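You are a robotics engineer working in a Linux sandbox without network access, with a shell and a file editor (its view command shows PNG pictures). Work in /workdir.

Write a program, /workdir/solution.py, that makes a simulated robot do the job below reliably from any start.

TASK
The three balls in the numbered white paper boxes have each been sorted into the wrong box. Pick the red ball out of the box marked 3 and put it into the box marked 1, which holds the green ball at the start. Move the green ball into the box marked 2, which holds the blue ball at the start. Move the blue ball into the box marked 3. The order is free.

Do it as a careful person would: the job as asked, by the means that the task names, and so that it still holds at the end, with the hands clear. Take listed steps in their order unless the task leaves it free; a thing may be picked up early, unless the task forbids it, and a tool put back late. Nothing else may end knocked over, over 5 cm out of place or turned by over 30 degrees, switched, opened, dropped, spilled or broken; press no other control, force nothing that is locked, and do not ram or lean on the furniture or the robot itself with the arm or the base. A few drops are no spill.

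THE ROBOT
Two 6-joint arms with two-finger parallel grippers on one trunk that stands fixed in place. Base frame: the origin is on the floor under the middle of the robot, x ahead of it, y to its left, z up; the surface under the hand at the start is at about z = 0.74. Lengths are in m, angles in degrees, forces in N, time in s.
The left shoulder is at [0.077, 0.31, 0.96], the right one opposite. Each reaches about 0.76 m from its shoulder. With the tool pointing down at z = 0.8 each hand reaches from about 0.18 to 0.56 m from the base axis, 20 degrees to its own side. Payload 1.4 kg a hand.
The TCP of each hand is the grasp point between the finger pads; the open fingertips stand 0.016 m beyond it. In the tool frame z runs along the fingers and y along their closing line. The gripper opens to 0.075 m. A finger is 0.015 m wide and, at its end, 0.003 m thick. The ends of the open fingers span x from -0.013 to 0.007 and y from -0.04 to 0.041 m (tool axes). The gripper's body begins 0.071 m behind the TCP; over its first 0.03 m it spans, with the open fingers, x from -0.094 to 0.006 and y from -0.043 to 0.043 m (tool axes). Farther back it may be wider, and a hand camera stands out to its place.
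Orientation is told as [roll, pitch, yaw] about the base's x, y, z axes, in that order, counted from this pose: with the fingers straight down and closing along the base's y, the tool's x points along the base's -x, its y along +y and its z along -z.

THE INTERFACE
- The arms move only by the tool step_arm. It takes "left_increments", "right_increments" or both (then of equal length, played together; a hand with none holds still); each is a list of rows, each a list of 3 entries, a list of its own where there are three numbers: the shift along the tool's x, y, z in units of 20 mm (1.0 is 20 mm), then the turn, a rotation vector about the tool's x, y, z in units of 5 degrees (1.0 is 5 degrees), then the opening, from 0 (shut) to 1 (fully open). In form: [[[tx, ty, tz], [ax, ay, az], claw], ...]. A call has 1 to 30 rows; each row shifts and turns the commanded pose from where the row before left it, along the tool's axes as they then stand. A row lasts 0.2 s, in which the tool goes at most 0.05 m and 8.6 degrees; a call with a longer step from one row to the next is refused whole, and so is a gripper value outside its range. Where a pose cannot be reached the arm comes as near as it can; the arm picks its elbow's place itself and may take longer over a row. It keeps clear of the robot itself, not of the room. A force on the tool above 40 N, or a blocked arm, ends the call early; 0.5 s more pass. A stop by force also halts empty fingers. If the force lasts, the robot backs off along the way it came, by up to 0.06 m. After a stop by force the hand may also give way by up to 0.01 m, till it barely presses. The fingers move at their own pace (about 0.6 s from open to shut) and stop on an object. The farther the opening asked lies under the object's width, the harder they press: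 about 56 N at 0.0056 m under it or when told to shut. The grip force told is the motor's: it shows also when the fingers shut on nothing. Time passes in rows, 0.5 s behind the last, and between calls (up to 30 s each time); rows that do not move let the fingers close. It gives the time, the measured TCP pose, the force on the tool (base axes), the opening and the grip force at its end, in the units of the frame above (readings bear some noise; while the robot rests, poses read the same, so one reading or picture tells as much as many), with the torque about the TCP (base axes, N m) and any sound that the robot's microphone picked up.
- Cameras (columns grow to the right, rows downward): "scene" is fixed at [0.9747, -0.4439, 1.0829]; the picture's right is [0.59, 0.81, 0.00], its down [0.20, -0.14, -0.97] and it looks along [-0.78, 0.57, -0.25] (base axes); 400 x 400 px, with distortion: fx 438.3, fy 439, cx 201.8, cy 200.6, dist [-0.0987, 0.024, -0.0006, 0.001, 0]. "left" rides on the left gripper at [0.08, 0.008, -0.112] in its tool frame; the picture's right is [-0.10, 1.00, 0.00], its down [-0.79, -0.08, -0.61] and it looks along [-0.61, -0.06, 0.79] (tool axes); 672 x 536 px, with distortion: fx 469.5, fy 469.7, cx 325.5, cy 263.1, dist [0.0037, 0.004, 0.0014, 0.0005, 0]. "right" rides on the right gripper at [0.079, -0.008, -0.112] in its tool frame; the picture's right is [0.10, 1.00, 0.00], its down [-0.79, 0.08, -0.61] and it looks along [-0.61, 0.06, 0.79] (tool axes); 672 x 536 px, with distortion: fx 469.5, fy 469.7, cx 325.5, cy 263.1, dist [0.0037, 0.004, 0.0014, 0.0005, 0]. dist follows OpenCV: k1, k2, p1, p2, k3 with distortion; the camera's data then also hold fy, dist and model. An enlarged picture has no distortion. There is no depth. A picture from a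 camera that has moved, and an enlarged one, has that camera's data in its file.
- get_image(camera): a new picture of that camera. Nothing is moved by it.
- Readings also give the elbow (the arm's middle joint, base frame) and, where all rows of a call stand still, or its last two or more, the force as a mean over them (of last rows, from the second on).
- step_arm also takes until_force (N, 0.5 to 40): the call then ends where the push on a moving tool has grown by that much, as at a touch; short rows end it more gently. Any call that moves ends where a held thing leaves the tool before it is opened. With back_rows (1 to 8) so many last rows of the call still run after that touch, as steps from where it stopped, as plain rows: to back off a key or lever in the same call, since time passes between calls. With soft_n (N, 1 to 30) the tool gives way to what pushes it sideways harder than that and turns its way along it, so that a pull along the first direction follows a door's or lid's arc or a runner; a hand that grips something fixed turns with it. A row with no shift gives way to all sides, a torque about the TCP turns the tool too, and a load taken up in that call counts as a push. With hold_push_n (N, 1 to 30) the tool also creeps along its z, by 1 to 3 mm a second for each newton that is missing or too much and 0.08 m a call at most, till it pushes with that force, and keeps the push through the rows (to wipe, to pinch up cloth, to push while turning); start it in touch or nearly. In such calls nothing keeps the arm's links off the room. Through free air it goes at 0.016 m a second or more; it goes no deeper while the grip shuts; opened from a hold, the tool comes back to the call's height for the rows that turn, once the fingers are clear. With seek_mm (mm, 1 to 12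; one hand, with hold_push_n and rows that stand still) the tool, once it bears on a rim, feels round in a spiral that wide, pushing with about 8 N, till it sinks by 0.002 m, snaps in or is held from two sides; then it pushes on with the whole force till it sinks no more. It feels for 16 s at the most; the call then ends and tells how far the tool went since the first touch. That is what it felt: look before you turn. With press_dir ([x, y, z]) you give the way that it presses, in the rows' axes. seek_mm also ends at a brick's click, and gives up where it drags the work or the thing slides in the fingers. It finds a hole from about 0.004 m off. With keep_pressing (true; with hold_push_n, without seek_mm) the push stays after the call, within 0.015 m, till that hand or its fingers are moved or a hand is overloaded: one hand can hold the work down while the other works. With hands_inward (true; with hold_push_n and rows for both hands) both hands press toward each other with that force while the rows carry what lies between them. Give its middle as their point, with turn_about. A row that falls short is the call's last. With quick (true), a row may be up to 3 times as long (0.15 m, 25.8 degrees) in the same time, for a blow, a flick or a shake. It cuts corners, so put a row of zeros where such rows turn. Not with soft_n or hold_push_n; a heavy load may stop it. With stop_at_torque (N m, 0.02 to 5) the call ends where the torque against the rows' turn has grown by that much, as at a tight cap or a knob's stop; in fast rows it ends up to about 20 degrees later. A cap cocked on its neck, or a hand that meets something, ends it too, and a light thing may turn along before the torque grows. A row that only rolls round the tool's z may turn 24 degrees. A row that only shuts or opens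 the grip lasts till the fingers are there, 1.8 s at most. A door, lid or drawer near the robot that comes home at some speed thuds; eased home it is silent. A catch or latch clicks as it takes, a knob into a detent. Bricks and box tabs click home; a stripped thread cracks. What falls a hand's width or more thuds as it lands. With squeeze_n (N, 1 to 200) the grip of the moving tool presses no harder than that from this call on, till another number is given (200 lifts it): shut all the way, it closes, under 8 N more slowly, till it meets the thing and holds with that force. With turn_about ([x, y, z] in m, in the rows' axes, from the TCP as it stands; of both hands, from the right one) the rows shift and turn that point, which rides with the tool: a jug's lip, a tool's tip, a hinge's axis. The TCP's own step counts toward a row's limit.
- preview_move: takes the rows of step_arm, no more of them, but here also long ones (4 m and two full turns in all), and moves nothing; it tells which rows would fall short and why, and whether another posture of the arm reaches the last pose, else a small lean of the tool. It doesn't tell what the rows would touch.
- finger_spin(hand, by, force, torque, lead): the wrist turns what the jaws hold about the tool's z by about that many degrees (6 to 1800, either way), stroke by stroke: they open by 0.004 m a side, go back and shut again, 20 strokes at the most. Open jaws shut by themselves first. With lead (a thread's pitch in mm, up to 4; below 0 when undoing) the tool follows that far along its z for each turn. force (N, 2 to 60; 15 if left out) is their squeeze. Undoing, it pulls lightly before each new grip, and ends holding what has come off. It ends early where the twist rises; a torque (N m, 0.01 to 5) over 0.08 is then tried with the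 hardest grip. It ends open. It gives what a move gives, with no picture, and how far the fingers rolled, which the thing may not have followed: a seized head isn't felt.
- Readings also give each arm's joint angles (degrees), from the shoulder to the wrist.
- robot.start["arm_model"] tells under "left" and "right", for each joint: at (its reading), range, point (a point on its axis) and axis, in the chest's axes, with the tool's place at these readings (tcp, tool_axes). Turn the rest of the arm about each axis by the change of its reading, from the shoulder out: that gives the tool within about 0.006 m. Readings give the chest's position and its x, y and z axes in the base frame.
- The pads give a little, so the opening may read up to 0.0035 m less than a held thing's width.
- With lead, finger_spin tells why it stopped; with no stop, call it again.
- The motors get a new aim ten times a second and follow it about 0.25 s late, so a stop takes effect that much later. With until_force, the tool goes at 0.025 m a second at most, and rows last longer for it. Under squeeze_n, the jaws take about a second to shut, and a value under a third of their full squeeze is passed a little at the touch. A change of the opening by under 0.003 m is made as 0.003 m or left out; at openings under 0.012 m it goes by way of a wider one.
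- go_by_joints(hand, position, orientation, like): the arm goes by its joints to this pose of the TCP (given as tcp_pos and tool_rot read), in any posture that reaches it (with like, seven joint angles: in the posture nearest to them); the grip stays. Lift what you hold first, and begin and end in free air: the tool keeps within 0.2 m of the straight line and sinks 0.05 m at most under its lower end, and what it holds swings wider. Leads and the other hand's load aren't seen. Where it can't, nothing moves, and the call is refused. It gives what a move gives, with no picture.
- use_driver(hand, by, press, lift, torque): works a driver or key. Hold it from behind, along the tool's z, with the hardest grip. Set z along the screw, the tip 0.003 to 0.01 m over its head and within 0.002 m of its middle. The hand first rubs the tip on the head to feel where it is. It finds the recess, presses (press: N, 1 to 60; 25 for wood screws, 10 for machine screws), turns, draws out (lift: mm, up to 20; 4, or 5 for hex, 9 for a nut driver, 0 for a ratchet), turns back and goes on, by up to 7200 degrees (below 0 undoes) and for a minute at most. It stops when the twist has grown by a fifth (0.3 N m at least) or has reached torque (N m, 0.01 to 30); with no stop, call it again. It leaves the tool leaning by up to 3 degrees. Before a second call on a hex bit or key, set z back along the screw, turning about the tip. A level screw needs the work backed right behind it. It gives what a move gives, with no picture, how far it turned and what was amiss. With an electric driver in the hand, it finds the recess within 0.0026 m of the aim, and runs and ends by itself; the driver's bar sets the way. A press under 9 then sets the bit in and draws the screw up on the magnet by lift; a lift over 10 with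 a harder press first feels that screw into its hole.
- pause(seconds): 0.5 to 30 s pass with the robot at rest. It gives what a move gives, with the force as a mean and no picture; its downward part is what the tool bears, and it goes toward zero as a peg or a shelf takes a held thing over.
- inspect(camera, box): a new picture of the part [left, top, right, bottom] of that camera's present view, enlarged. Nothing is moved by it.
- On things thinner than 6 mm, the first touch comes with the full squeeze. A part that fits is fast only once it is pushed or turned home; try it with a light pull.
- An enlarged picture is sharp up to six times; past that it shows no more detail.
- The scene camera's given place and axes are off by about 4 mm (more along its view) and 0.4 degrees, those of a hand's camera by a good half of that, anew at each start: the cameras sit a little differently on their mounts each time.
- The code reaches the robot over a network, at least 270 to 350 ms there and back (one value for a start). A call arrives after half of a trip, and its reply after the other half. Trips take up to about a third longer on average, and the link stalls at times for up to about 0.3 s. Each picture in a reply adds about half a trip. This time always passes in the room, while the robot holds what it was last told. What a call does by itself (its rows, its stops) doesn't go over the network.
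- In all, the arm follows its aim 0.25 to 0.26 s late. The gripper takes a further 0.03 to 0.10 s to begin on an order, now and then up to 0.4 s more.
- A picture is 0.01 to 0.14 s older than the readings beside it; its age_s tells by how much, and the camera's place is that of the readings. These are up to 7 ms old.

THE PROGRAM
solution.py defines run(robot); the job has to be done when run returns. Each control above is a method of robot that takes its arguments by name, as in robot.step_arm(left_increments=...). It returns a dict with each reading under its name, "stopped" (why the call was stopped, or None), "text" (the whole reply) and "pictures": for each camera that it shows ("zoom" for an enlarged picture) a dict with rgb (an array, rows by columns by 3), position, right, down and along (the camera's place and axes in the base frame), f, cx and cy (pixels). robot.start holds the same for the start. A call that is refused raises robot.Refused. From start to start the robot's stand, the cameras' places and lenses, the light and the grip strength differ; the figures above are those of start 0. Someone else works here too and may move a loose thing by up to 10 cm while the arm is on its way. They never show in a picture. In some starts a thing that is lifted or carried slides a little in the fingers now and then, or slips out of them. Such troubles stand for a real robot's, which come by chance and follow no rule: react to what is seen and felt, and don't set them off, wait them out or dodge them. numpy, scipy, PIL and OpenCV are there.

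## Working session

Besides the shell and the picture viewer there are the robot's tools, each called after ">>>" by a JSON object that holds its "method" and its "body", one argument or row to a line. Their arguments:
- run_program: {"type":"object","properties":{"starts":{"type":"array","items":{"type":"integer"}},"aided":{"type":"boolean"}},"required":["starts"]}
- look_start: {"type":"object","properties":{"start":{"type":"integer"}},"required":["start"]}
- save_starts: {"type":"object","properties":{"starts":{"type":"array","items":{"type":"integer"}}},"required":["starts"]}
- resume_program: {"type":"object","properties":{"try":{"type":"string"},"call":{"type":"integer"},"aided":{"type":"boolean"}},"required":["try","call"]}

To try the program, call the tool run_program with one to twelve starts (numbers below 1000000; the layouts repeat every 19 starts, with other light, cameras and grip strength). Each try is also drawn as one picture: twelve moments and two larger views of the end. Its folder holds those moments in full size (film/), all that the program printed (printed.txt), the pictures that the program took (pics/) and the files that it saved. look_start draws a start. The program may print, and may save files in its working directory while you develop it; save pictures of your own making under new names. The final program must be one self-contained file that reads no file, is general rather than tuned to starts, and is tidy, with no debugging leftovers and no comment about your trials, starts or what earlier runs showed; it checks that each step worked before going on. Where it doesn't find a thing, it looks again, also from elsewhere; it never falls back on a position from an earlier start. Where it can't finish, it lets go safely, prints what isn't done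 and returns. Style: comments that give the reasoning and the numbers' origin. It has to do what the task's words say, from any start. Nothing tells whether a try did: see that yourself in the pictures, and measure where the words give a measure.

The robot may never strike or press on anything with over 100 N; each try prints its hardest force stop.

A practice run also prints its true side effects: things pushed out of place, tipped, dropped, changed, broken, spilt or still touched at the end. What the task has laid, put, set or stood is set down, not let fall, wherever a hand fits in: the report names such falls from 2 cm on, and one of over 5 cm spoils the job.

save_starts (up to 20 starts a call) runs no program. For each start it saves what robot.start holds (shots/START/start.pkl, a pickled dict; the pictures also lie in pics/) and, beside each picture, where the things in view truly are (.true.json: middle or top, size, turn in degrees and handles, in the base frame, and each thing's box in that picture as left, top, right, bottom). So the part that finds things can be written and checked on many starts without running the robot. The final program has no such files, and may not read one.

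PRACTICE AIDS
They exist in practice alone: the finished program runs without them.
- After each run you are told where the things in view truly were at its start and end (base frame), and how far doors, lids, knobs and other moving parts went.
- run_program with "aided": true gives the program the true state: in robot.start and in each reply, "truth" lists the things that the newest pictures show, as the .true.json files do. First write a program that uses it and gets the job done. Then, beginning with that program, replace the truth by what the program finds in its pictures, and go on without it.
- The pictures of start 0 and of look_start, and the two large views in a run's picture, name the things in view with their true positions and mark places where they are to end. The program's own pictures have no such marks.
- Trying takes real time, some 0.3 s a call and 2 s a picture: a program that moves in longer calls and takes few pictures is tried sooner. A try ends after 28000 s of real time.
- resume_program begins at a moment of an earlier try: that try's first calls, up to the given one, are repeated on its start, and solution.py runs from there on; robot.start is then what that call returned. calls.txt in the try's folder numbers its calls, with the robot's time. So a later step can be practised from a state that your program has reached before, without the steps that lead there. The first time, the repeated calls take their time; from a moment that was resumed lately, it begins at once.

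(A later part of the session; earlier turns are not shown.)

View /workdir/runs/013_start2/film.png

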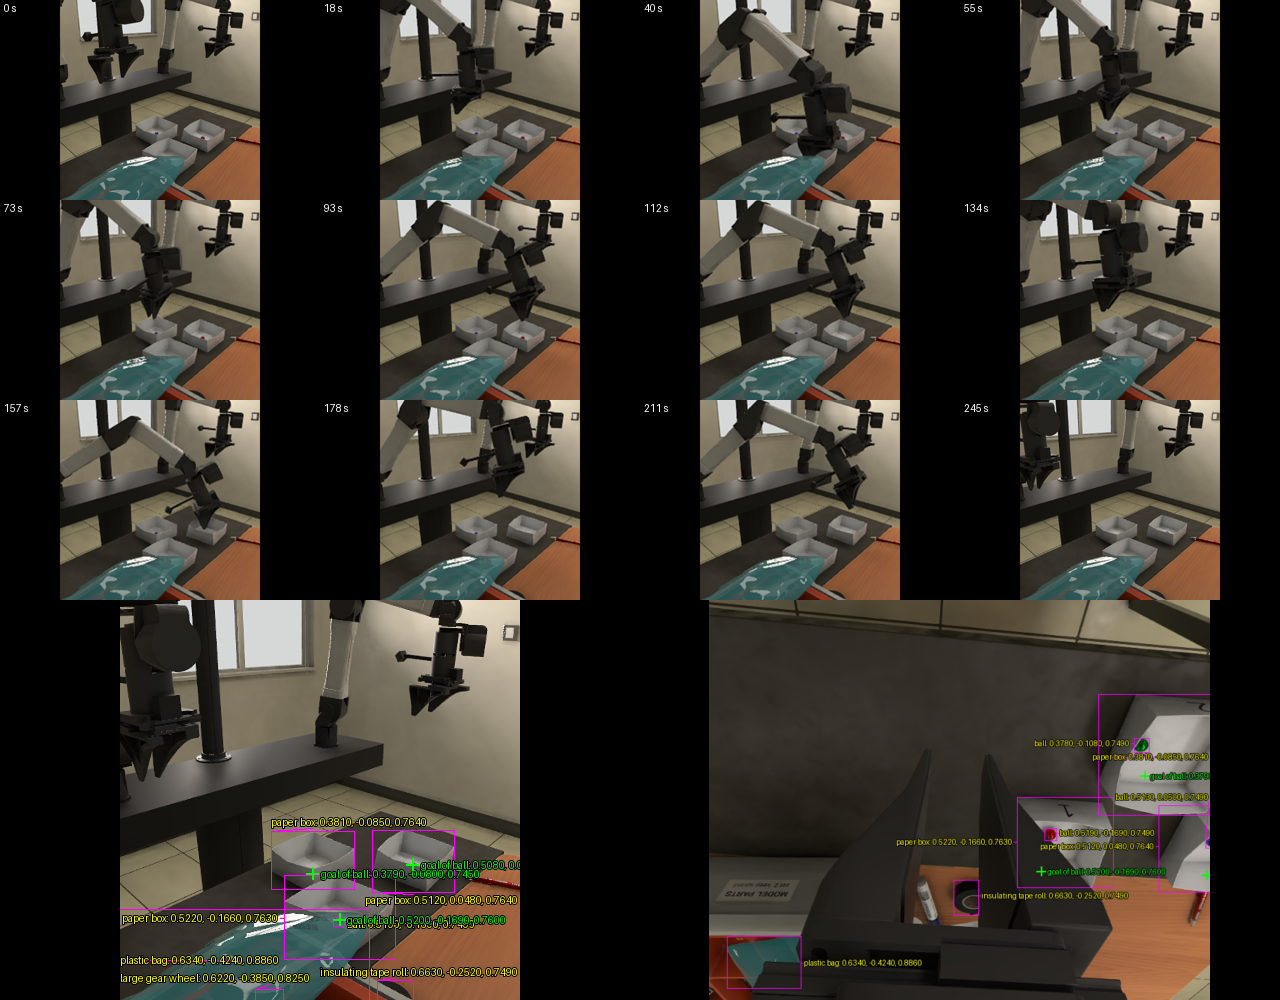

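```bash
cd /workdir && cp core.py core_v5.py && wc -l core.py && sed -n 1,380p core.py
```

```text
1102 core.py
"""Sort three balls into their numbered paper boxes.

The hand's readings are off by degrees, so everything is aimed through the hand's own
camera: the balls serve as marks to calibrate the arm, the fingertips to calibrate the
camera's mount. The job runs as a loop of look, pick, carry, set down and check, so a
box that was moved or a ball that slipped is only a new state to go on from.
Lengths are in m; angles in radians unless a name or comment says degrees.
"""
from itertools import permutations

import cv2
import numpy as np
from scipy.ndimage import map_coordinates
from scipy.optimize import least_squares
from scipy.spatial.transform import Rotation

# From the task: the box that each ball starts in, and the one it belongs in.
START_BOX = {"green": 1, "blue": 2, "red": 3}
GOAL_BOX = {"green": 2, "blue": 3, "red": 1}

# Sizes of the things. The table's height only fixes the frame: each hand's height over it
# is calibrated from the balls.
TABLE = 0.74
FLOOR = TABLE + 0.002           # inside a box
RIM = TABLE + 0.048             # highest point of a box's wall
BOX_HALF = 0.055                # half side; the paper walls bulge by some 0.004 around it
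BALL_R = 0.0075
BALL_Z = FLOOR + BALL_R
BOX_FIT = 0.55                  # least fit of a box's outline, see find_boxes

# The finger in the tool frame, from the data sheet and its outline in the cameras: a wedge
# with a straight edge on the camera's side. Rows: z, x of the slanting edge, thickness.
FINGER_EDGE = 0.007
FINGER = np.array([[0.016, -0.006, 0.003], [0.008, -0.013, 0.005], [-0.006, -0.024, 0.009],
                   [-0.028, -0.042, 0.020], [-0.039, -0.054, 0.025], [-0.051, -0.094, 0.027],
                   [-0.100, -0.094, 0.027]])
FULL_OPENING = 0.075
PICK_OPENING = 0.026            # 0.0055 of play on either side of a ball
RELEASE_OPENING = 0.022
SQUEEZE = 20                    # N; ample for a ball of a few grams
HOVER = 0.060                   # over the grasp: the tips then clear a rim by 0.014
# Heights of the TCP for sideways moves. Friction in the joints lets the hand sink by up to 0.02
# on the way, so the tips keep 0.04 over the rims. Off the boxes other things may stand on the
# table, so a search stays as high as the hands start.
CARRY = RIM + 0.04 + FINGER[0, 0]
SEARCH = 0.97

UP = np.array([0.0, 0.0, 1.0])
DOWN = np.diag([-1.0, 1.0, -1.0])       # tool axes at roll = pitch = yaw = 0


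class Setback(Exception):
    """A step did not work; the job goes on from a fresh look."""


# ---------------------------------------------------------------- geometry

def unit(v):
    return v / np.linalg.norm(v, axis=-1, keepdims=True)


def dot(a, b):
    return (a * b).sum(-1)


def turn(rot, v):
    """Apply matrices to vectors; both may be stacks."""
    return (rot @ v[..., None])[..., 0]


def tool_axes(degrees):
    """Tool axes for [roll, pitch, yaw] as the robot tells them."""
    return Rotation.from_euler("xyz", degrees, degrees=True).as_matrix() @ DOWN


def angle_between(a, b):
    return np.arccos(np.clip(((a * b).sum((-1, -2)) - 1) / 2, -1, 1))


def grasp_point(rot):
    """Where in the tool frame a ball's middle lies when it and the fingertips share a floor.

    A leaning finger stands on its corner, so the ball is taken nearer to the straight edge:
    that leaves 0.005 or more of pad all round the contact for leans up to 40 degrees.
    """
    sin, cos = -rot[..., 2, 0], -rot[..., 2, 2]
    tip_z, tip_x = FINGER[0, :2]
    lowest = np.maximum(FINGER_EDGE * sin, tip_x * sin) + tip_z * cos
    x = FINGER_EDGE - 0.0095 + 0.007 * np.clip(sin, 0, 0.6)
    return np.stack([x, 0 * x, (lowest - BALL_R - x * sin) / cos], -1)


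def finger_outline(opening, levels):
    """The four corners of both fingers' cross-sections at these z: (2, levels, 4, 3)."""
    far, thick = (np.interp(-levels, -FINGER[:, 0], FINGER[:, k]) for k in (1, 2))
    near = np.full_like(far, FINGER_EDGE)
    return np.array([np.stack([np.stack([x, side * (opening / 2 + t), levels], -1)
                               for x in (near, far) for t in (0 * thick, thick)], 1)
                     for side in (-1, 1)])


class Box:
    def __init__(self, centre, yaw):
        self.centre, self.yaw = np.array(centre), yaw

    def depth(self, points):
        """How far inside the walls the points are, seen from above; outside is negative."""
        c, s = np.cos(self.yaw), np.sin(self.yaw)
        over = abs((points[..., :2] - self.centre) @ np.array([[c, -s], [s, c]])) - BOX_HALF
        return -np.linalg.norm(np.maximum(over, 0), axis=-1) - np.minimum(over.max(-1), 0)

    def spot(self):
        """Where a ball in the middle of the box would be."""
        return np.append(self.centre, BALL_Z)


# ---------------------------------------------------------------- pictures

def camera_axes(pic):
    return np.array([pic["right"], pic["down"], pic["along"]], float).T


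def lens(pic):
    matrix = np.array([[pic["f"], 0, pic["cx"]], [0, pic.get("fy", pic["f"]), pic["cy"]], [0, 0, 1.0]])
    return matrix, np.array(pic.get("dist", np.zeros(5)), float)


def pixel_rays(pic, pixels):
    flat = cv2.undistortPoints(np.asarray(pixels, float).reshape(-1, 1, 2), *lens(pic))[:, 0]
    return unit(np.c_[flat, np.ones(len(flat))])


def to_pixels(pic, points):
    """Pixels of points given in the camera's frame (OpenCV's lens model)."""
    matrix, (k1, k2, p1, p2, _) = lens(pic)
    x, y = (points[..., k] / np.maximum(points[..., 2], 1e-3) for k in (0, 1))
    r2 = np.minimum(x * x + y * y, 2.0)
    radial = 1 + k1 * r2 + k2 * r2 * r2
    u = x * radial + 2 * p1 * x * y + p2 * (r2 + 2 * x * x)
    v = y * radial + 2 * p2 * x * y + p1 * (r2 + 2 * y * y)
    return np.stack([u * matrix[0, 0] + matrix[0, 2], v * matrix[1, 1] + matrix[1, 2]], -1)


def colour_lead(rgb, colour):
    """By what share the ball's channel leads the other two, and the mask of a clear lead."""
    smooth = cv2.GaussianBlur(rgb.astype(np.float32), (0, 0), 0.8)
    k = "rgb".index(colour[0])
    own = smooth[..., k]
    a, b = (smooth[..., j] for j in range(3) if j != k)
    lead = (own - np.maximum(a, b)) / (own + 12)        # the 12 keeps dark grain out
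    # Wood and orange plastic lead in red as well, but less, and with more green than blue.
    mask = (lead > 0.45) & (a - b < 0.15 * own) if colour == "red" else lead > 0.3
    return lead, cv2.morphologyEx(mask.astype(np.uint8), cv2.MORPH_CLOSE, np.ones((3, 3), np.uint8))


def paper_mask(rgb, seen):
    """From 0 to 1, how much each pixel looks like white paper.

    The whitest part of what is seen sets the white balance. Against that, walls in shade keep
    0.4 or more; the mat has about 0.25, and it, the wood and the floor tiles all lack blue.
    """
    rgb = cv2.GaussianBlur(rgb.astype(np.float32), (0, 0), 1.0)
    plain = np.where(seen, 2 * rgb.min(2) - rgb.max(2), 0)
    rgb /= np.maximum(rgb[plain >= np.percentile(plain[seen > 0], 98)].mean(0), 60)
    white = rgb.min(2) - 3 * np.maximum(rgb[..., :2].max(2) - rgb[..., 2], 0)
    return np.clip((white - 0.2) / 0.12, 0, 1)


SPOKES = 72


def blob_edge(image, u, v, radius):
    """The steepest step along spokes that cross a blob's rim, to a fraction of a pixel."""
    height, width = image.shape[:2]
    angle = np.linspace(0, 2 * np.pi, SPOKES, endpoint=False)
    span = max(2.5, 0.2 * radius)
    steps = np.arange(max(radius - span, 0.5), radius + span + 1, 0.25)
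    x, y = u + np.outer(np.cos(angle), steps), v + np.outer(np.sin(angle), steps)
    profile = np.stack([map_coordinates(channel, [y, x], order=1, mode="nearest")
                        for channel in cv2.split(image)], -1)
    slope = np.linalg.norm(profile[:, 4:] - profile[:, :-4], axis=-1)
    peak = slope.argmax(1)
    weight = np.clip(slope - 0.6 * slope.max(1, keepdims=True), 0, None)
    weight *= abs(np.arange(slope.shape[1]) - peak[:, None]) < 10
    reach = weight @ steps[2:-2] / np.maximum(weight.sum(1), 1e-9)
    good = ((peak > 0) & (peak < slope.shape[1] - 1)
            & (x[:, -1] > 0) & (x[:, -1] < width - 1) & (y[:, -1] > 0) & (y[:, -1] < height - 1))
    return np.c_[u + np.cos(angle) * reach, v + np.sin(angle) * reach][good]


def fit_cone(rays, tolerance):
    """Axis and half angle of the cone that most rays lie on, and how many do (RANSAC)."""
    rng = np.random.default_rng(0)
    triples = rays[rng.random((100, len(rays))).argsort(1)[:, :3]]
    axes = unit(np.cross(triples[:, 1] - triples[:, 0], triples[:, 2] - triples[:, 0]) + 1e-15)
    halves = np.arccos(np.clip(dot(axes, triples[:, 0]), -1, 1))
    on_cone = abs(np.arccos(np.clip(axes @ rays.T, -1, 1)) - halves[:, None]) < tolerance
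    keep = on_cone[on_cone.sum(1).argmax()]
    for _ in range(3):
        normal = np.linalg.lstsq(rays[keep], np.ones(keep.sum()), rcond=None)[0]
        axis, half = unit(normal), np.arccos(min(1.0, 1 / np.linalg.norm(normal)))
        keep = abs(np.arccos(np.clip(rays @ axis, -1, 1)) - half) < tolerance
        if keep.sum() < 6:
            break
    return axis, half, keep.sum()


def round_blobs(pic, colour):
    """Ball-like blobs as (ray, distance, its uncertainty), in the camera's frame.

    A sphere's outline is a cone of rays; with the radius known, its angle gives the distance.
    """
    light = cv2.GaussianBlur((pic["rgb"].astype(np.float32) / 255) ** 2.2, (0, 0), 0.8)
    lead, mask = colour_lead(pic["rgb"], colour)
    # Blur is even in linear light, so on white paper the edge keeps its place there, but for
    # 0.15 px of mirrored ground on the glossy rim. On a dark ground only the colour shows an
    # edge, and less sharply. Each way: image, px to add, px of scatter, least relative error.
    ways = (light, 0.15, 0.5, 0.004), (np.clip(lead, -0.1, 0.6), 0.0, 0.8, 0.03)
    found = []
    for contour in cv2.findContours(mask, cv2.RETR_EXTERNAL, cv2.CHAIN_APPROX_NONE)[0]:
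        (u, v), radius = cv2.minEnclosingCircle(contour)
        if radius < 2.5 or cv2.contourArea(cv2.convexHull(contour)) < 0.55 * np.pi * radius ** 2:
            continue
        for image, inset, scatter, error in ways:
            edge = blob_edge(image, u, v, radius)
            if len(edge) < SPOKES / 2:
                continue
            ray, half, count = fit_cone(pixel_rays(pic, edge), scatter * max(1, radius / 33) / pic["f"])
            if count >= SPOKES / 2 and 0.7 < half * pic["f"] / radius < 1.4:
                distance = 1.007 * BALL_R / np.sin(half + inset / pic["f"])
                found.append((ray, distance, distance * (error + 0.25 / radius) * (SPOKES / count) ** 3))
                break
    return found


def find_fingertips(pic, outlines, tips):
    """Pixels of both fingertips, from their expected outlines and places; None if they don't show.

    The dark pair is matched as a whole against a light ground, up to 45 px (0.014 of error in the
    camera's mount) from where it is expected. Then each apex is measured by itself.
    """
    bright = cv2.GaussianBlur(pic["rgb"].max(2).astype(np.float32), (0, 0), 0.6)
    pair = np.ones_like(bright)
    for outline in outlines:
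        cv2.fillConvexPoly(pair, cv2.convexHull(outline.round().astype(np.int32)), 0)
    slack = 45
    (left, top), (right, bottom) = (tips.min(0) - [20, 10]).astype(int), (tips.max(0) + [20, 20]).astype(int)
    match = cv2.matchTemplate(bright[top - slack:bottom + slack, left - slack:right + slack],
                              pair[top:bottom, left:right], cv2.TM_CCOEFF_NORMED)
    _, likeness, _, shift = cv2.minMaxLoc(match)
    if likeness < 0.6:
        return None
    half, fine, offsets = 14, 4, []
    guesses = tips + shift - slack
    for guess in guesses:
        patch = cv2.getRectSubPix(bright, (2 * half + 1,) * 2, tuple(map(float, guess)))
        patch = cv2.resize(patch, None, fx=fine, fy=fine, interpolation=cv2.INTER_CUBIC)
        dark = (patch < np.percentile(patch, [2, 50]).mean()).astype(np.uint8)
        _, labels, stats, _ = cv2.connectedComponentsWithStats(dark)
        finger = labels == 1 + stats[1:, cv2.CC_STAT_AREA].argmax()
        apex = np.flatnonzero(finger.any(1))[0]
        if abs(apex / fine - half) > 10:                # merged with something dark behind it
            return None
        column = np.nonzero(finger[apex + 2 * fine:apex + 6 * fine])[1].mean()
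        offsets.append(np.array([column + 0.5, apex]) / fine - 0.5 - half)
    # The fingers are equally long, so both apexes have to be off by the same.
    return guesses + offsets if abs(offsets[0][1] - offsets[1][1]) < 2 else None


class View:
    """A hand camera's picture, kept with the tool's reading so that it follows the calibration."""

    def __init__(self, hand, pic, enlarged=False):
        self.hand, self.pic, self.opening, self.enlarged = hand, pic, hand.opening, enlarged
        self.read_rot = camera_axes(pic) @ hand.camera_rot.T
        self.read_pos = np.array(pic["position"]) - self.read_rot @ hand.told_mount

    def camera(self):
        pos, rot = self.hand.corrected(self.read_pos, self.read_rot)
        return pos + rot @ self.hand.mount, rot @ self.hand.camera_rot

    def pixels(self, points):
        origin, axes = self.camera()
        return to_pixels(self.pic, (points - origin) @ axes)

    def tool_pixels(self, points):
        return to_pixels(self.pic, (points - self.hand.mount) @ self.hand.camera_rot)

    def unhidden(self):
        """Mask of the picture without the gripper."""
        mask = np.ones(self.pic["rgb"].shape[:2], np.uint8)
        for finger in self.tool_pixels(finger_outline(self.opening, FINGER[:-1, 0])):
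            for pair in zip(finger, finger[1:]):
                cv2.fillConvexPoly(mask, cv2.convexHull(np.vstack(pair).astype(np.int32)), 0)
        body = self.tool_pixels(np.array([FINGER_EDGE, 0, FINGER[-2, 0]]))
        mask[int(body[1]):] = 0
        return cv2.erode(mask, np.ones((15, 15), np.uint8))


class Sighting:
    """One ball in one view."""

    def __init__(self, view, ray, distance, spread):
        self.view, self.ray, self.distance, self.spread = view, ray, distance, spread

    def by_size(self):
        origin, axes = self.view.camera()
        return origin + self.distance * axes @ self.ray

    def on_floor(self):
        origin, axes = self.view.camera()
        ray = axes @ self.ray
        return origin + ray * (BALL_Z - origin[2]) / min(ray[2], -0.05)

    def place(self):
        """A close, enlarged view measures the distance better than the calibrated floor does."""
        return self.by_size() if self.spread < 0.0025 else self.on_floor()


def find_boxes(view, middle, reach):
    """Box outlines within reach of a point, as (Box, how well it fits, share of it in view).

    A floor point belongs to a box only if the picture is white over it at every height of the
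    wall. That map of footprints is matched with a square at all turns. A true box fits by 0.6
    to 0.9; a white area with a single straight edge can't get past 0.45.
    """
    cell, band = 0.002, 0.012
    size = int((BOX_HALF * 1.42 + band) / cell) + 1
    cells = size + int(reach / cell)
    seen = view.unhidden()
    white = paper_mask(view.pic["rgb"], seen)
    ticks = np.arange(-cells, cells + 1) * cell
    grid = np.stack(np.meshgrid(ticks, ticks, indexing="ij"), -1)
    foot, known = np.ones(grid.shape[:2], np.float32), np.ones(grid.shape[:2], bool)
    for z in np.linspace(TABLE, RIM + 0.004, 3):        # a rim that flares out looks higher
        at = view.pixels(np.dstack([grid + middle[:2], np.full(grid.shape[:2], z)])).astype(np.float32)
        visible = cv2.remap(seen, at, None, cv2.INTER_NEAREST) > 0
        foot = np.where(visible, np.minimum(foot, cv2.remap(white, at, None, cv2.INTER_LINEAR)), foot)
        known &= visible
    # One dark sample rules a point out; white with a hidden sample tells nothing.
    vote = np.where(known, 2 * foot - 1, np.minimum(2 * foot - 1, 0)).astype(np.float32)
    known = (known | (vote < -0.5)).astype(np.float32)

    patch = grid[cells - size:cells + size + 1, cells - size:cells + size + 1]
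    yaws = np.radians(np.arange(-45, 45, 3))
    kernels = []
    for yaw in yaws:
        depth = Box((0, 0), yaw).depth(patch)
        edge = np.where(abs(depth) < band, np.sin(np.pi * depth / band), 0)
        inside = depth > band
        kernels.append((0.75 * edge / abs(edge).sum() + 0.25 * inside / inside.sum()).astype(np.float32))
    scores = np.array([cv2.filter2D(vote, -1, k, borderType=cv2.BORDER_CONSTANT) for k in kernels])
    best = np.where(np.linalg.norm(grid, axis=-1) <= reach, scores.max(0), -1)
    found = []
    while best.max() > 0.1:
        i, j = np.unravel_index(best.argmax(), best.shape)
        k = scores[:, i, j].argmax()
        share = cv2.filter2D(known, -1, abs(kernels[k]), borderType=cv2.BORDER_CONSTANT)[i, j]
        found.append((Box(grid[i, j] + middle[:2], yaws[k]), best[i, j] / share, share))
        best[np.linalg.norm(grid - grid[i, j], axis=-1) < 1.8 * BOX_HALF] = -1
    return found


# ---------------------------------------------------------------- an arm

class Hand:
    """One arm: its true pose from its readings, its reach and its moves."""

    def __init__(self, robot, side):
        self.robot, self.side = robot, side
        self.note(robot.start)
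        self.grip = self.opening                        # the opening last asked for
        self.still = True
        self.home = self.read_pos, self.read_rot

        model = robot.start["arm_model"][side]
        chest, chest_axes = np.array(robot.start["chest position"]), np.array(robot.start["chest axes"])
        points = chest + np.array(model["point"]) @ chest_axes
        axes = np.array(model["axis"]) @ chest_axes
        base, shoulder, _, elbow, wrist, side_joint, roll_joint = points
```

```bash
cd /workdir && sed -n 380,740p core.py
```

```text
        base, shoulder, _, elbow, wrist, side_joint, roll_joint = points
        # The last two axes meet in one point, a short link beyond the first wrist joint.
        cross = roll_joint + axes[6] * dot(side_joint - roll_joint, axes[6])
        self.base = np.append(base[:2], shoulder[2])
        self.shoulder_out = np.linalg.norm(shoulder - self.base)
        self.links = [np.linalg.norm(a - b) for a, b in ((shoulder, elbow), (elbow, wrist), (wrist, cross))]
        self.cross = (cross - chest - np.array(model["tcp"]) @ chest_axes) @ self.read_rot

        pic = robot.start["pictures"][side]
        self.camera_rot = self.read_rot.T @ camera_axes(pic)
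        self.told_mount = (np.array(pic["position"]) - self.read_pos) @ self.read_rot
        self.mount, self.mount_known = self.told_mount, False
        self.errors = np.zeros(8)                       # joints 2 to 6, then a shift
        self.sightings = []
        self.repeats = []                               # index pairs: the same ball at the same place
        self.latest = {}                                # colour: index of its last sighting

    def note(self, reply):
        self.read_pos = np.array(reply[self.side + "_tcp_pos"])
        self.read_rot = tool_axes(reply[self.side + "_tool_rot"])
        self.opening = reply[self.side + "_gripper_width"]
        self.lift = reply[self.side + "_force"][2]

    # -- kinematics

    def skeleton(self, pos, rot):
        """Points and axes of joints 2 to 6 for tool poses, with the elbow up."""
        upper, fore, short = self.links
        cross, along = pos + rot @ self.cross, rot[..., 2]
        out = unit((cross - self.base) * [1, 1, 0])
        normal = np.cross(UP, out)
        last = unit(along - normal * dot(along, normal)[..., None])
        shoulder, wrist = self.base + self.shoulder_out * out, cross - short * last
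        span = np.linalg.norm(wrist - shoulder, axis=-1, keepdims=True)
        line = (wrist - shoulder) / span
        foot = (upper ** 2 - fore ** 2 + span ** 2) / (2 * span)
        elbow = shoulder + foot * line + np.sqrt(np.maximum(upper ** 2 - foot ** 2, 0)) * np.cross(line, normal)
        return [shoulder, elbow, wrist, cross, cross], [normal, normal, normal, np.cross(normal, last), along]

    def correction(self, pos, rot, errors):
        """The turn and shift that take a read pose to the true one, if joints are off by errors."""
        total, shift = np.eye(3), errors[5:]
        for point, axis, angle in zip(*self.skeleton(pos, rot), errors):
            step = Rotation.from_rotvec(axis * angle).as_matrix()
            total, shift = total @ step, shift + turn(total, point - turn(step, point))
        return total, shift

    def corrected(self, pos, rot, errors=None):
        total, shift = self.correction(pos, rot, self.errors if errors is None else errors)
        return turn(total, pos) + shift, total @ rot

    def reading_for(self, pos, rot):
        """What the arm reads when the tool truly has this pose."""
        read = pos, rot
        for _ in range(3):
            total, shift = self.correction(*read, self.errors)
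            back = np.swapaxes(total, -1, -2)
            read = turn(back, pos - shift), back @ rot
        return read

    def pose(self):
        return self.corrected(self.read_pos, self.read_rot)

    def reaches(self, pos, rot):
        """Whether poses are in reach, with room left for corrections."""
        pos, rot = self.reading_for(pos, rot)
        (shoulder, elbow, wrist, cross, _), axes = self.skeleton(pos, rot)
        span = np.linalg.norm(wrist - shoulder, axis=-1)
        # The first wrist joint goes to 88 degrees, counted from a forearm kinked by 14; the
        # roll goes to 118, counted from the camera facing the shoulder.
        bend = dot(unit(wrist - elbow), unit(cross - wrist))
        roll = dot(rot[..., 1], axes[0])
        return ((span < sum(self.links[:2]) - 0.012) & (span > 0.17) & (cross[..., 0] > 0.2)
                & (bend > np.cos(np.radians(98))) & (roll > np.cos(np.radians(108))))

    # -- calibration

    def calibrate_mount(self, view):
        """Shift the camera in the tool frame till the fingertips are where it sees them."""
        # Just under its apex a finger's middle is a little over half its thickness from the pad.
        tips = np.array([[FINGER_EDGE, side * (view.opening / 2 + 0.0017), FINGER[0, 0]] for side in (-1, 1)])
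        outlines = view.tool_pixels(finger_outline(view.opening, FINGER[:3, 0])).reshape(2, -1, 2)
        pixels = find_fingertips(view.pic, outlines, view.tool_pixels(tips))
        if pixels is None:
            return
        rays = pixel_rays(view.pic, pixels) @ self.camera_rot.T

        def misses(mount):
            # A tip is found to 0.0002; the data sheet puts the mount within 0.0025.
            return np.r_[np.cross(tips - mount, rays).ravel() / 0.0002, (mount - self.told_mount) / 0.0025]
        self.mount = least_squares(misses, self.mount, x_scale=0.001).x
        self.mount_known = True
        self.calibrate_joints()

    def record(self, colour, sighting):
        if colour in self.latest:
            self.repeats.append((self.latest[colour], len(self.sightings)))
        self.latest[colour] = len(self.sightings)
        self.sightings.append(sighting)

    def calibrate_joints(self):
        """Find the joint errors with which all balls lie on the floor and stay where they are.

        A sighting is only compared with the next one of the same ball, so a ball that someone
        has moved costs a single outlier, which the Cauchy loss sets aside.
        """
        seen = self.sightings
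        if not seen:
            return
        first, second = np.array(self.repeats, int).reshape(-1, 2).T
        read = np.array([s.view.read_pos for s in seen]), np.array([s.view.read_rot for s in seen])
        rays = np.array([self.camera_rot @ s.ray for s in seen])
        distance, spread = np.array([(s.distance, s.spread) for s in seen]).T
        slack = 0.001 + 0.004 * distance                # play that the model leaves out

        def misses(errors, width):
            def cauchy(miss):
                size = (miss ** 2).sum(1, keepdims=True) / width ** 2 + 1e-12
                return (miss * np.sqrt(np.log1p(size) / size)).ravel()
            pos, rot = self.corrected(*read, errors)
            origin, ray = pos + rot @ self.mount, turn(rot, rays)
            length = (BALL_Z - origin[:, 2]) / np.minimum(ray[:, 2], -0.05)
            place = (origin + ray * length[:, None])[:, :2]
            # The data sheet's 2 to 6 degrees lie mostly in the wrist, as the tips stay near their reading.
            return np.r_[cauchy(((length - distance) / np.hypot(spread, slack))[:, None]),
                         cauchy((place[second] - place[first]) / np.hypot(slack[second], slack[first])[:, None]),
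                         errors[:5] / np.radians([1.5, 1.5, 5, 5, 5]),
                         (self.corrected(*self.home, errors)[0] - self.home[0]) / 0.02]

        def fit(errors, width):
            return least_squares(misses, errors, args=(width,), x_scale=0.01, ftol=1e-5)
        # The narrow loss has local minima: start both from the last result and from a wide fit.
        starts = self.errors, fit(np.zeros(8), 8.0).x
        self.errors = min((fit(start, 2.0) for start in starts), key=lambda result: result.cost).x

    # -- motion

    def play(self, rows, **options):
        self.still = False
        for first in range(0, len(rows), 30):
            reply = self.robot.step_arm(**{self.side + "_increments": rows[first:first + 30]}, **options)
            self.note(reply)
            if reply["stopped"]:
                raise Setback(f"the {self.side} arm {reply['stopped']}")

    def move(self, pos, rot, step=0.04, **options):
        """Go straight to a true pose, easing in and out, by at most step and 8 degrees a row.

        The rows cover the gap from the present reading, so the command keeps whatever lead the
        soft joints need, and a repeat takes up what is left.
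        """
        read_pos, read_rot = self.reading_for(pos, rot)
        way, twist = read_pos - self.read_pos, Rotation.from_matrix(self.read_rot.T @ read_rot).as_rotvec()
        count = int(np.pi / 2 * max(np.linalg.norm(way) / step, np.linalg.norm(twist) / np.radians(8))) + 1
        done = (1 - np.cos(np.linspace(0, np.pi, count + 1))) / 2
        rows = []
        for before, part in zip(done, np.diff(done)):
            axes = self.read_rot @ Rotation.from_rotvec(twist * before).as_matrix()
            rows.append([(way @ axes * part / 0.02).tolist(), (np.degrees(twist) * part / 5).tolist(),
                         float(np.clip(self.grip / FULL_OPENING, 0, 1))])
        self.play(rows, **options)

    def settle(self, pos, rot, tolerance, tries=6, step=0.04):
        """Repeat a move till joint friction is overcome; returns the distance left."""
        for _ in range(tries):
            self.move(pos, rot, step)
            miss = np.linalg.norm(self.pose()[0] - pos)
            if miss < tolerance:
                break
        return miss

    def pressing(self):
        # The joints' friction alone shows as up to 4 N upward.
        return self.lift > 5.5

    def lower(self, pos, rot, tolerance, step=0.012):
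        """Come down to a pose.

        Turning back up would reverse the friction in the joints, which then stick and jump, so a
        hand that has got too low only corrects sideways.
        """
        for attempt in range(4):
            self.move(np.append(pos[:2], min(pos[2], self.pose()[0][2])), rot, step)
            miss = self.pose()[0] - pos
            if miss[2] > 0.01 and (attempt > 1 or self.pressing()):
                raise Setback(f"something is in the way of the {self.side} hand")
            if np.linalg.norm(miss[:2]) < tolerance and miss[2] < 2 * tolerance:
                return

    def touch_down(self, pos, rot):
        """The last stretch, aimed 0.003 too low: the floor sets the height, at about 0.4 N a mm."""
        for _ in range(2):
            self.move(pos - 0.003 * UP, rot, 0.004)
            if self.pose()[0][2] < pos[2] + 0.002 or self.pressing():
                return

        self.grip = opening
        self.play([[[0, 0, 0], [0, 0, 0], opening / FULL_OPENING]], squeeze_n=SQUEEZE)

    def holds_ball(self):
        # The pads give, so a held ball reads up to 0.0035 under its width.
        return self.grip == 0 and 2 * BALL_R - 0.005 < self.opening < 2 * BALL_R + 0.003

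    def rise(self, height=CARRY):
        """Straight up, if the hand is lower than this."""
        pos, rot = self.pose()
        if pos[2] < height - 0.008:
            self.settle(np.append(pos[:2], height), rot, 0.008, tries=3, step=0.02)

    def travel(self, pos, rot):
        """To a pose over the rims, by way of the carrying height; slowly with a ball."""
        self.rise()
        step = 0.02 if self.holds_ball() else 0.04
        if pos[2] >= CARRY:
            self.move(pos, rot, step)
        else:
            self.settle(np.append(pos[:2], CARRY), rot, 0.008, tries=2, step=step)
            self.lower(pos, rot, 0.004, 0.02)

    def rest(self):
        """The links swing on for about a second after a move, unseen by the motors' readings."""
        if not self.still:
            self.note(self.robot.pause(seconds=0.7))
            self.still = True

    def picture(self, around=None):
        """A new view: whole, or enlarged three times around a point."""
        self.rest()
        if around is None:
            return View(self, self.robot.get_image(camera=self.side)["pictures"][self.side])
        pic, (pos, rot) = self.robot.start["pictures"][self.side], self.pose()
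        size = np.array(pic["rgb"].shape[1::-1])
        middle = to_pixels(pic, ((around - pos) @ rot - self.mount) @ self.camera_rot)
        corner = np.clip(middle - size / 6, 0, size - size // 3).astype(int)
        box = np.r_[corner, corner + size // 3].tolist()
        return View(self, self.robot.inspect(camera=self.side, box=box)["pictures"]["zoom"], True)

    def orientations(self, point, yaws, leans):
        """Tool axes with a level closing line; yaws (degrees) count from the arm's direction."""
        azimuth = np.degrees(np.arctan2(*(point - self.base)[1::-1]))
        yaw, lean = (a.ravel() for a in np.meshgrid(yaws, leans))
        return tool_axes(np.c_[0 * yaw, -lean, azimuth + yaw]), yaw, lean

    def viewpoint(self, point, swing, height, behind_tips=False):
        """A pose that shows a point from about 0.3 away: over the fingertips, or else behind them."""
        rots, yaw, lean = self.orientations(point, swing + np.arange(-30, 31, 15), np.arange(-10, 41, 5))
        sight = unit(self.camera_rot @ [0, -0.28, 1])
        distances = (0.32, 0.27, 0.38, 0.46, 0.56, 0.68)
        if behind_tips:
            sight, distances = unit([FINGER_EDGE, 0, FINGER[0, 0]] - self.mount), (0.26, 0.30)
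        for distance in distances:
            pos = point - rots @ (self.mount + distance * sight)
            cost = np.where(self.reaches(pos, rots) & (pos[:, 2] > height),
                            abs(lean - 5) + abs(yaw - swing) / 2, np.inf)
            if np.isfinite(cost.min()):
                return pos[cost.argmin()], rots[cost.argmin()]
        return None

    def held_point(self, view, colour):
        """Where in the tool frame the held ball is, since it may have slid; None if it doesn't show."""
        for ray, distance, _ in round_blobs(view.pic, colour):
            point = self.mount + distance * self.camera_rot @ ray
            if np.linalg.norm(point - [0, 0, BALL_R]) < 0.015:
                return point * [1, 0, 1]
        return None

    def climb(self):
        """Up to the search height, drawing back a little since the reach is shorter there."""
        self.rise()
        pos, rot = self.pose()
        if pos[2] < SEARCH - 0.04:
            self.move(np.append(pos[:2] + 0.06 * unit(self.base[:2] - pos[:2]), SEARCH - 0.01), rot)

    def park(self):
        """Out to its own side, high over the table and out of the other arm's way."""
        outward = np.sign(self.base[1])
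        if self.pose()[0][1] * outward < abs(self.base[1]):
            self.climb()
            self.move(np.append(self.base[:2] + [0.22, 0.03 * outward], SEARCH + 0.01), DOWN)


# ---------------------------------------------------------------- the job

class Job:
    def __init__(self, robot):
        self.robot = robot
        self.hands = [Hand(robot, side) for side in ("right", "left")]
        self.hand = self.hands[0]
        self.balls = {}             # colour: Sighting; missing while held or lost
        self.first_seen = {}        # colour: its earliest Sighting
        self.last_place = {}        # colour: where it was last seen or let go of
        self.boxes = {}             # number: Box
        self.load = None            # (colour, box it is bound for) of the ball in the hand
        self.fallen = set()         # colours that slipped out, and so have not been set down
        self.doubts = []            # places that a close look failed to confirm
        self.failures = []          # (hand, position, axes) of descents that did not work

    # -- seeing

    def best_sighting(self, view, colour):
        """The blob that is most like the ball, or None."""
        fits = []
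        for blob in round_blobs(view.pic, colour):
            seen = Sighting(view, *blob)
            # Of the right size for its place on the table: 15 % allows for the tool's error
            # before calibration.
            misfit = np.linalg.norm(seen.by_size() - seen.on_floor())
            if misfit < 0.15 * seen.distance + min(seen.spread, 0.05 * seen.distance):
                away = np.linalg.norm(seen.on_floor() - self.last_place.get(colour, seen.on_floor()))
                fits.append((misfit + seen.spread + 0.2 * away, seen))
        return min(fits, key=lambda fit: fit[0])[1] if fits else None

    def read_balls(self, view):
        """Take in the balls that lie on the table in the newest view; returns their colours."""
        hand, colours = view.hand, []
        for colour in GOAL_BOX:
            held = self.load and colour == self.load[0]
            seen, known = None if held else self.best_sighting(view, colour), self.balls.get(colour)
            if seen is None:
                continue
            elsewhere = known is None or np.linalg.norm(seen.place() - known.place()) > 0.04
            if elsewhere and self.box_of(colour):
                continue                                # a look-alike: the ball lies in a box
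            if elsewhere and not view.enlarged and not self.box_at(seen.place()):
                # At a few pixels a pen's cap can pass for a ball; enlarged it can't.
                seen = self.best_sighting(hand.picture(around=seen.place()), colour)
                if seen is None:
                    continue
            if elsewhere or seen.distance < 1.2 * known.distance:
                self.balls[colour] = seen
            self.first_seen.setdefault(colour, seen)
            hand.record(colour, seen)
            colours.append(colour)
        if colours:
            hand.calibrate_joints()
        self.last_place.update({colour: seen.place() for colour, seen in self.balls.items()})
        return colours

    def box_at(self, point):
        return next((number for number, box in self.boxes.items() if box.depth(point) > 0), None)

    def box_of(self, colour):
        """The number of the box that a ball was last seen in, or None."""
        return self.box_at(self.last_place[colour]) if colour in self.balls else None

    def look_at(self, point, swing=0, height=CARRY):
        """A view of a point, with its balls taken in; None if the arm has no pose for that."""
        pose = self.hand.viewpoint(point, swing, height)
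        if pose is None:
            return None
        self.hand.travel(*pose)
        view = self.hand.picture()
        for colour in self.read_balls(view):
            if np.linalg.norm(self.last_place[colour] - point) < 0.08 and self.balls[colour].view is view:
                self.read_balls(self.hand.picture(around=self.last_place[colour]))
        return view

    def outlines_of(self, number, view, reach):
        """As find_boxes round a box's last place, without the other boxes.
```

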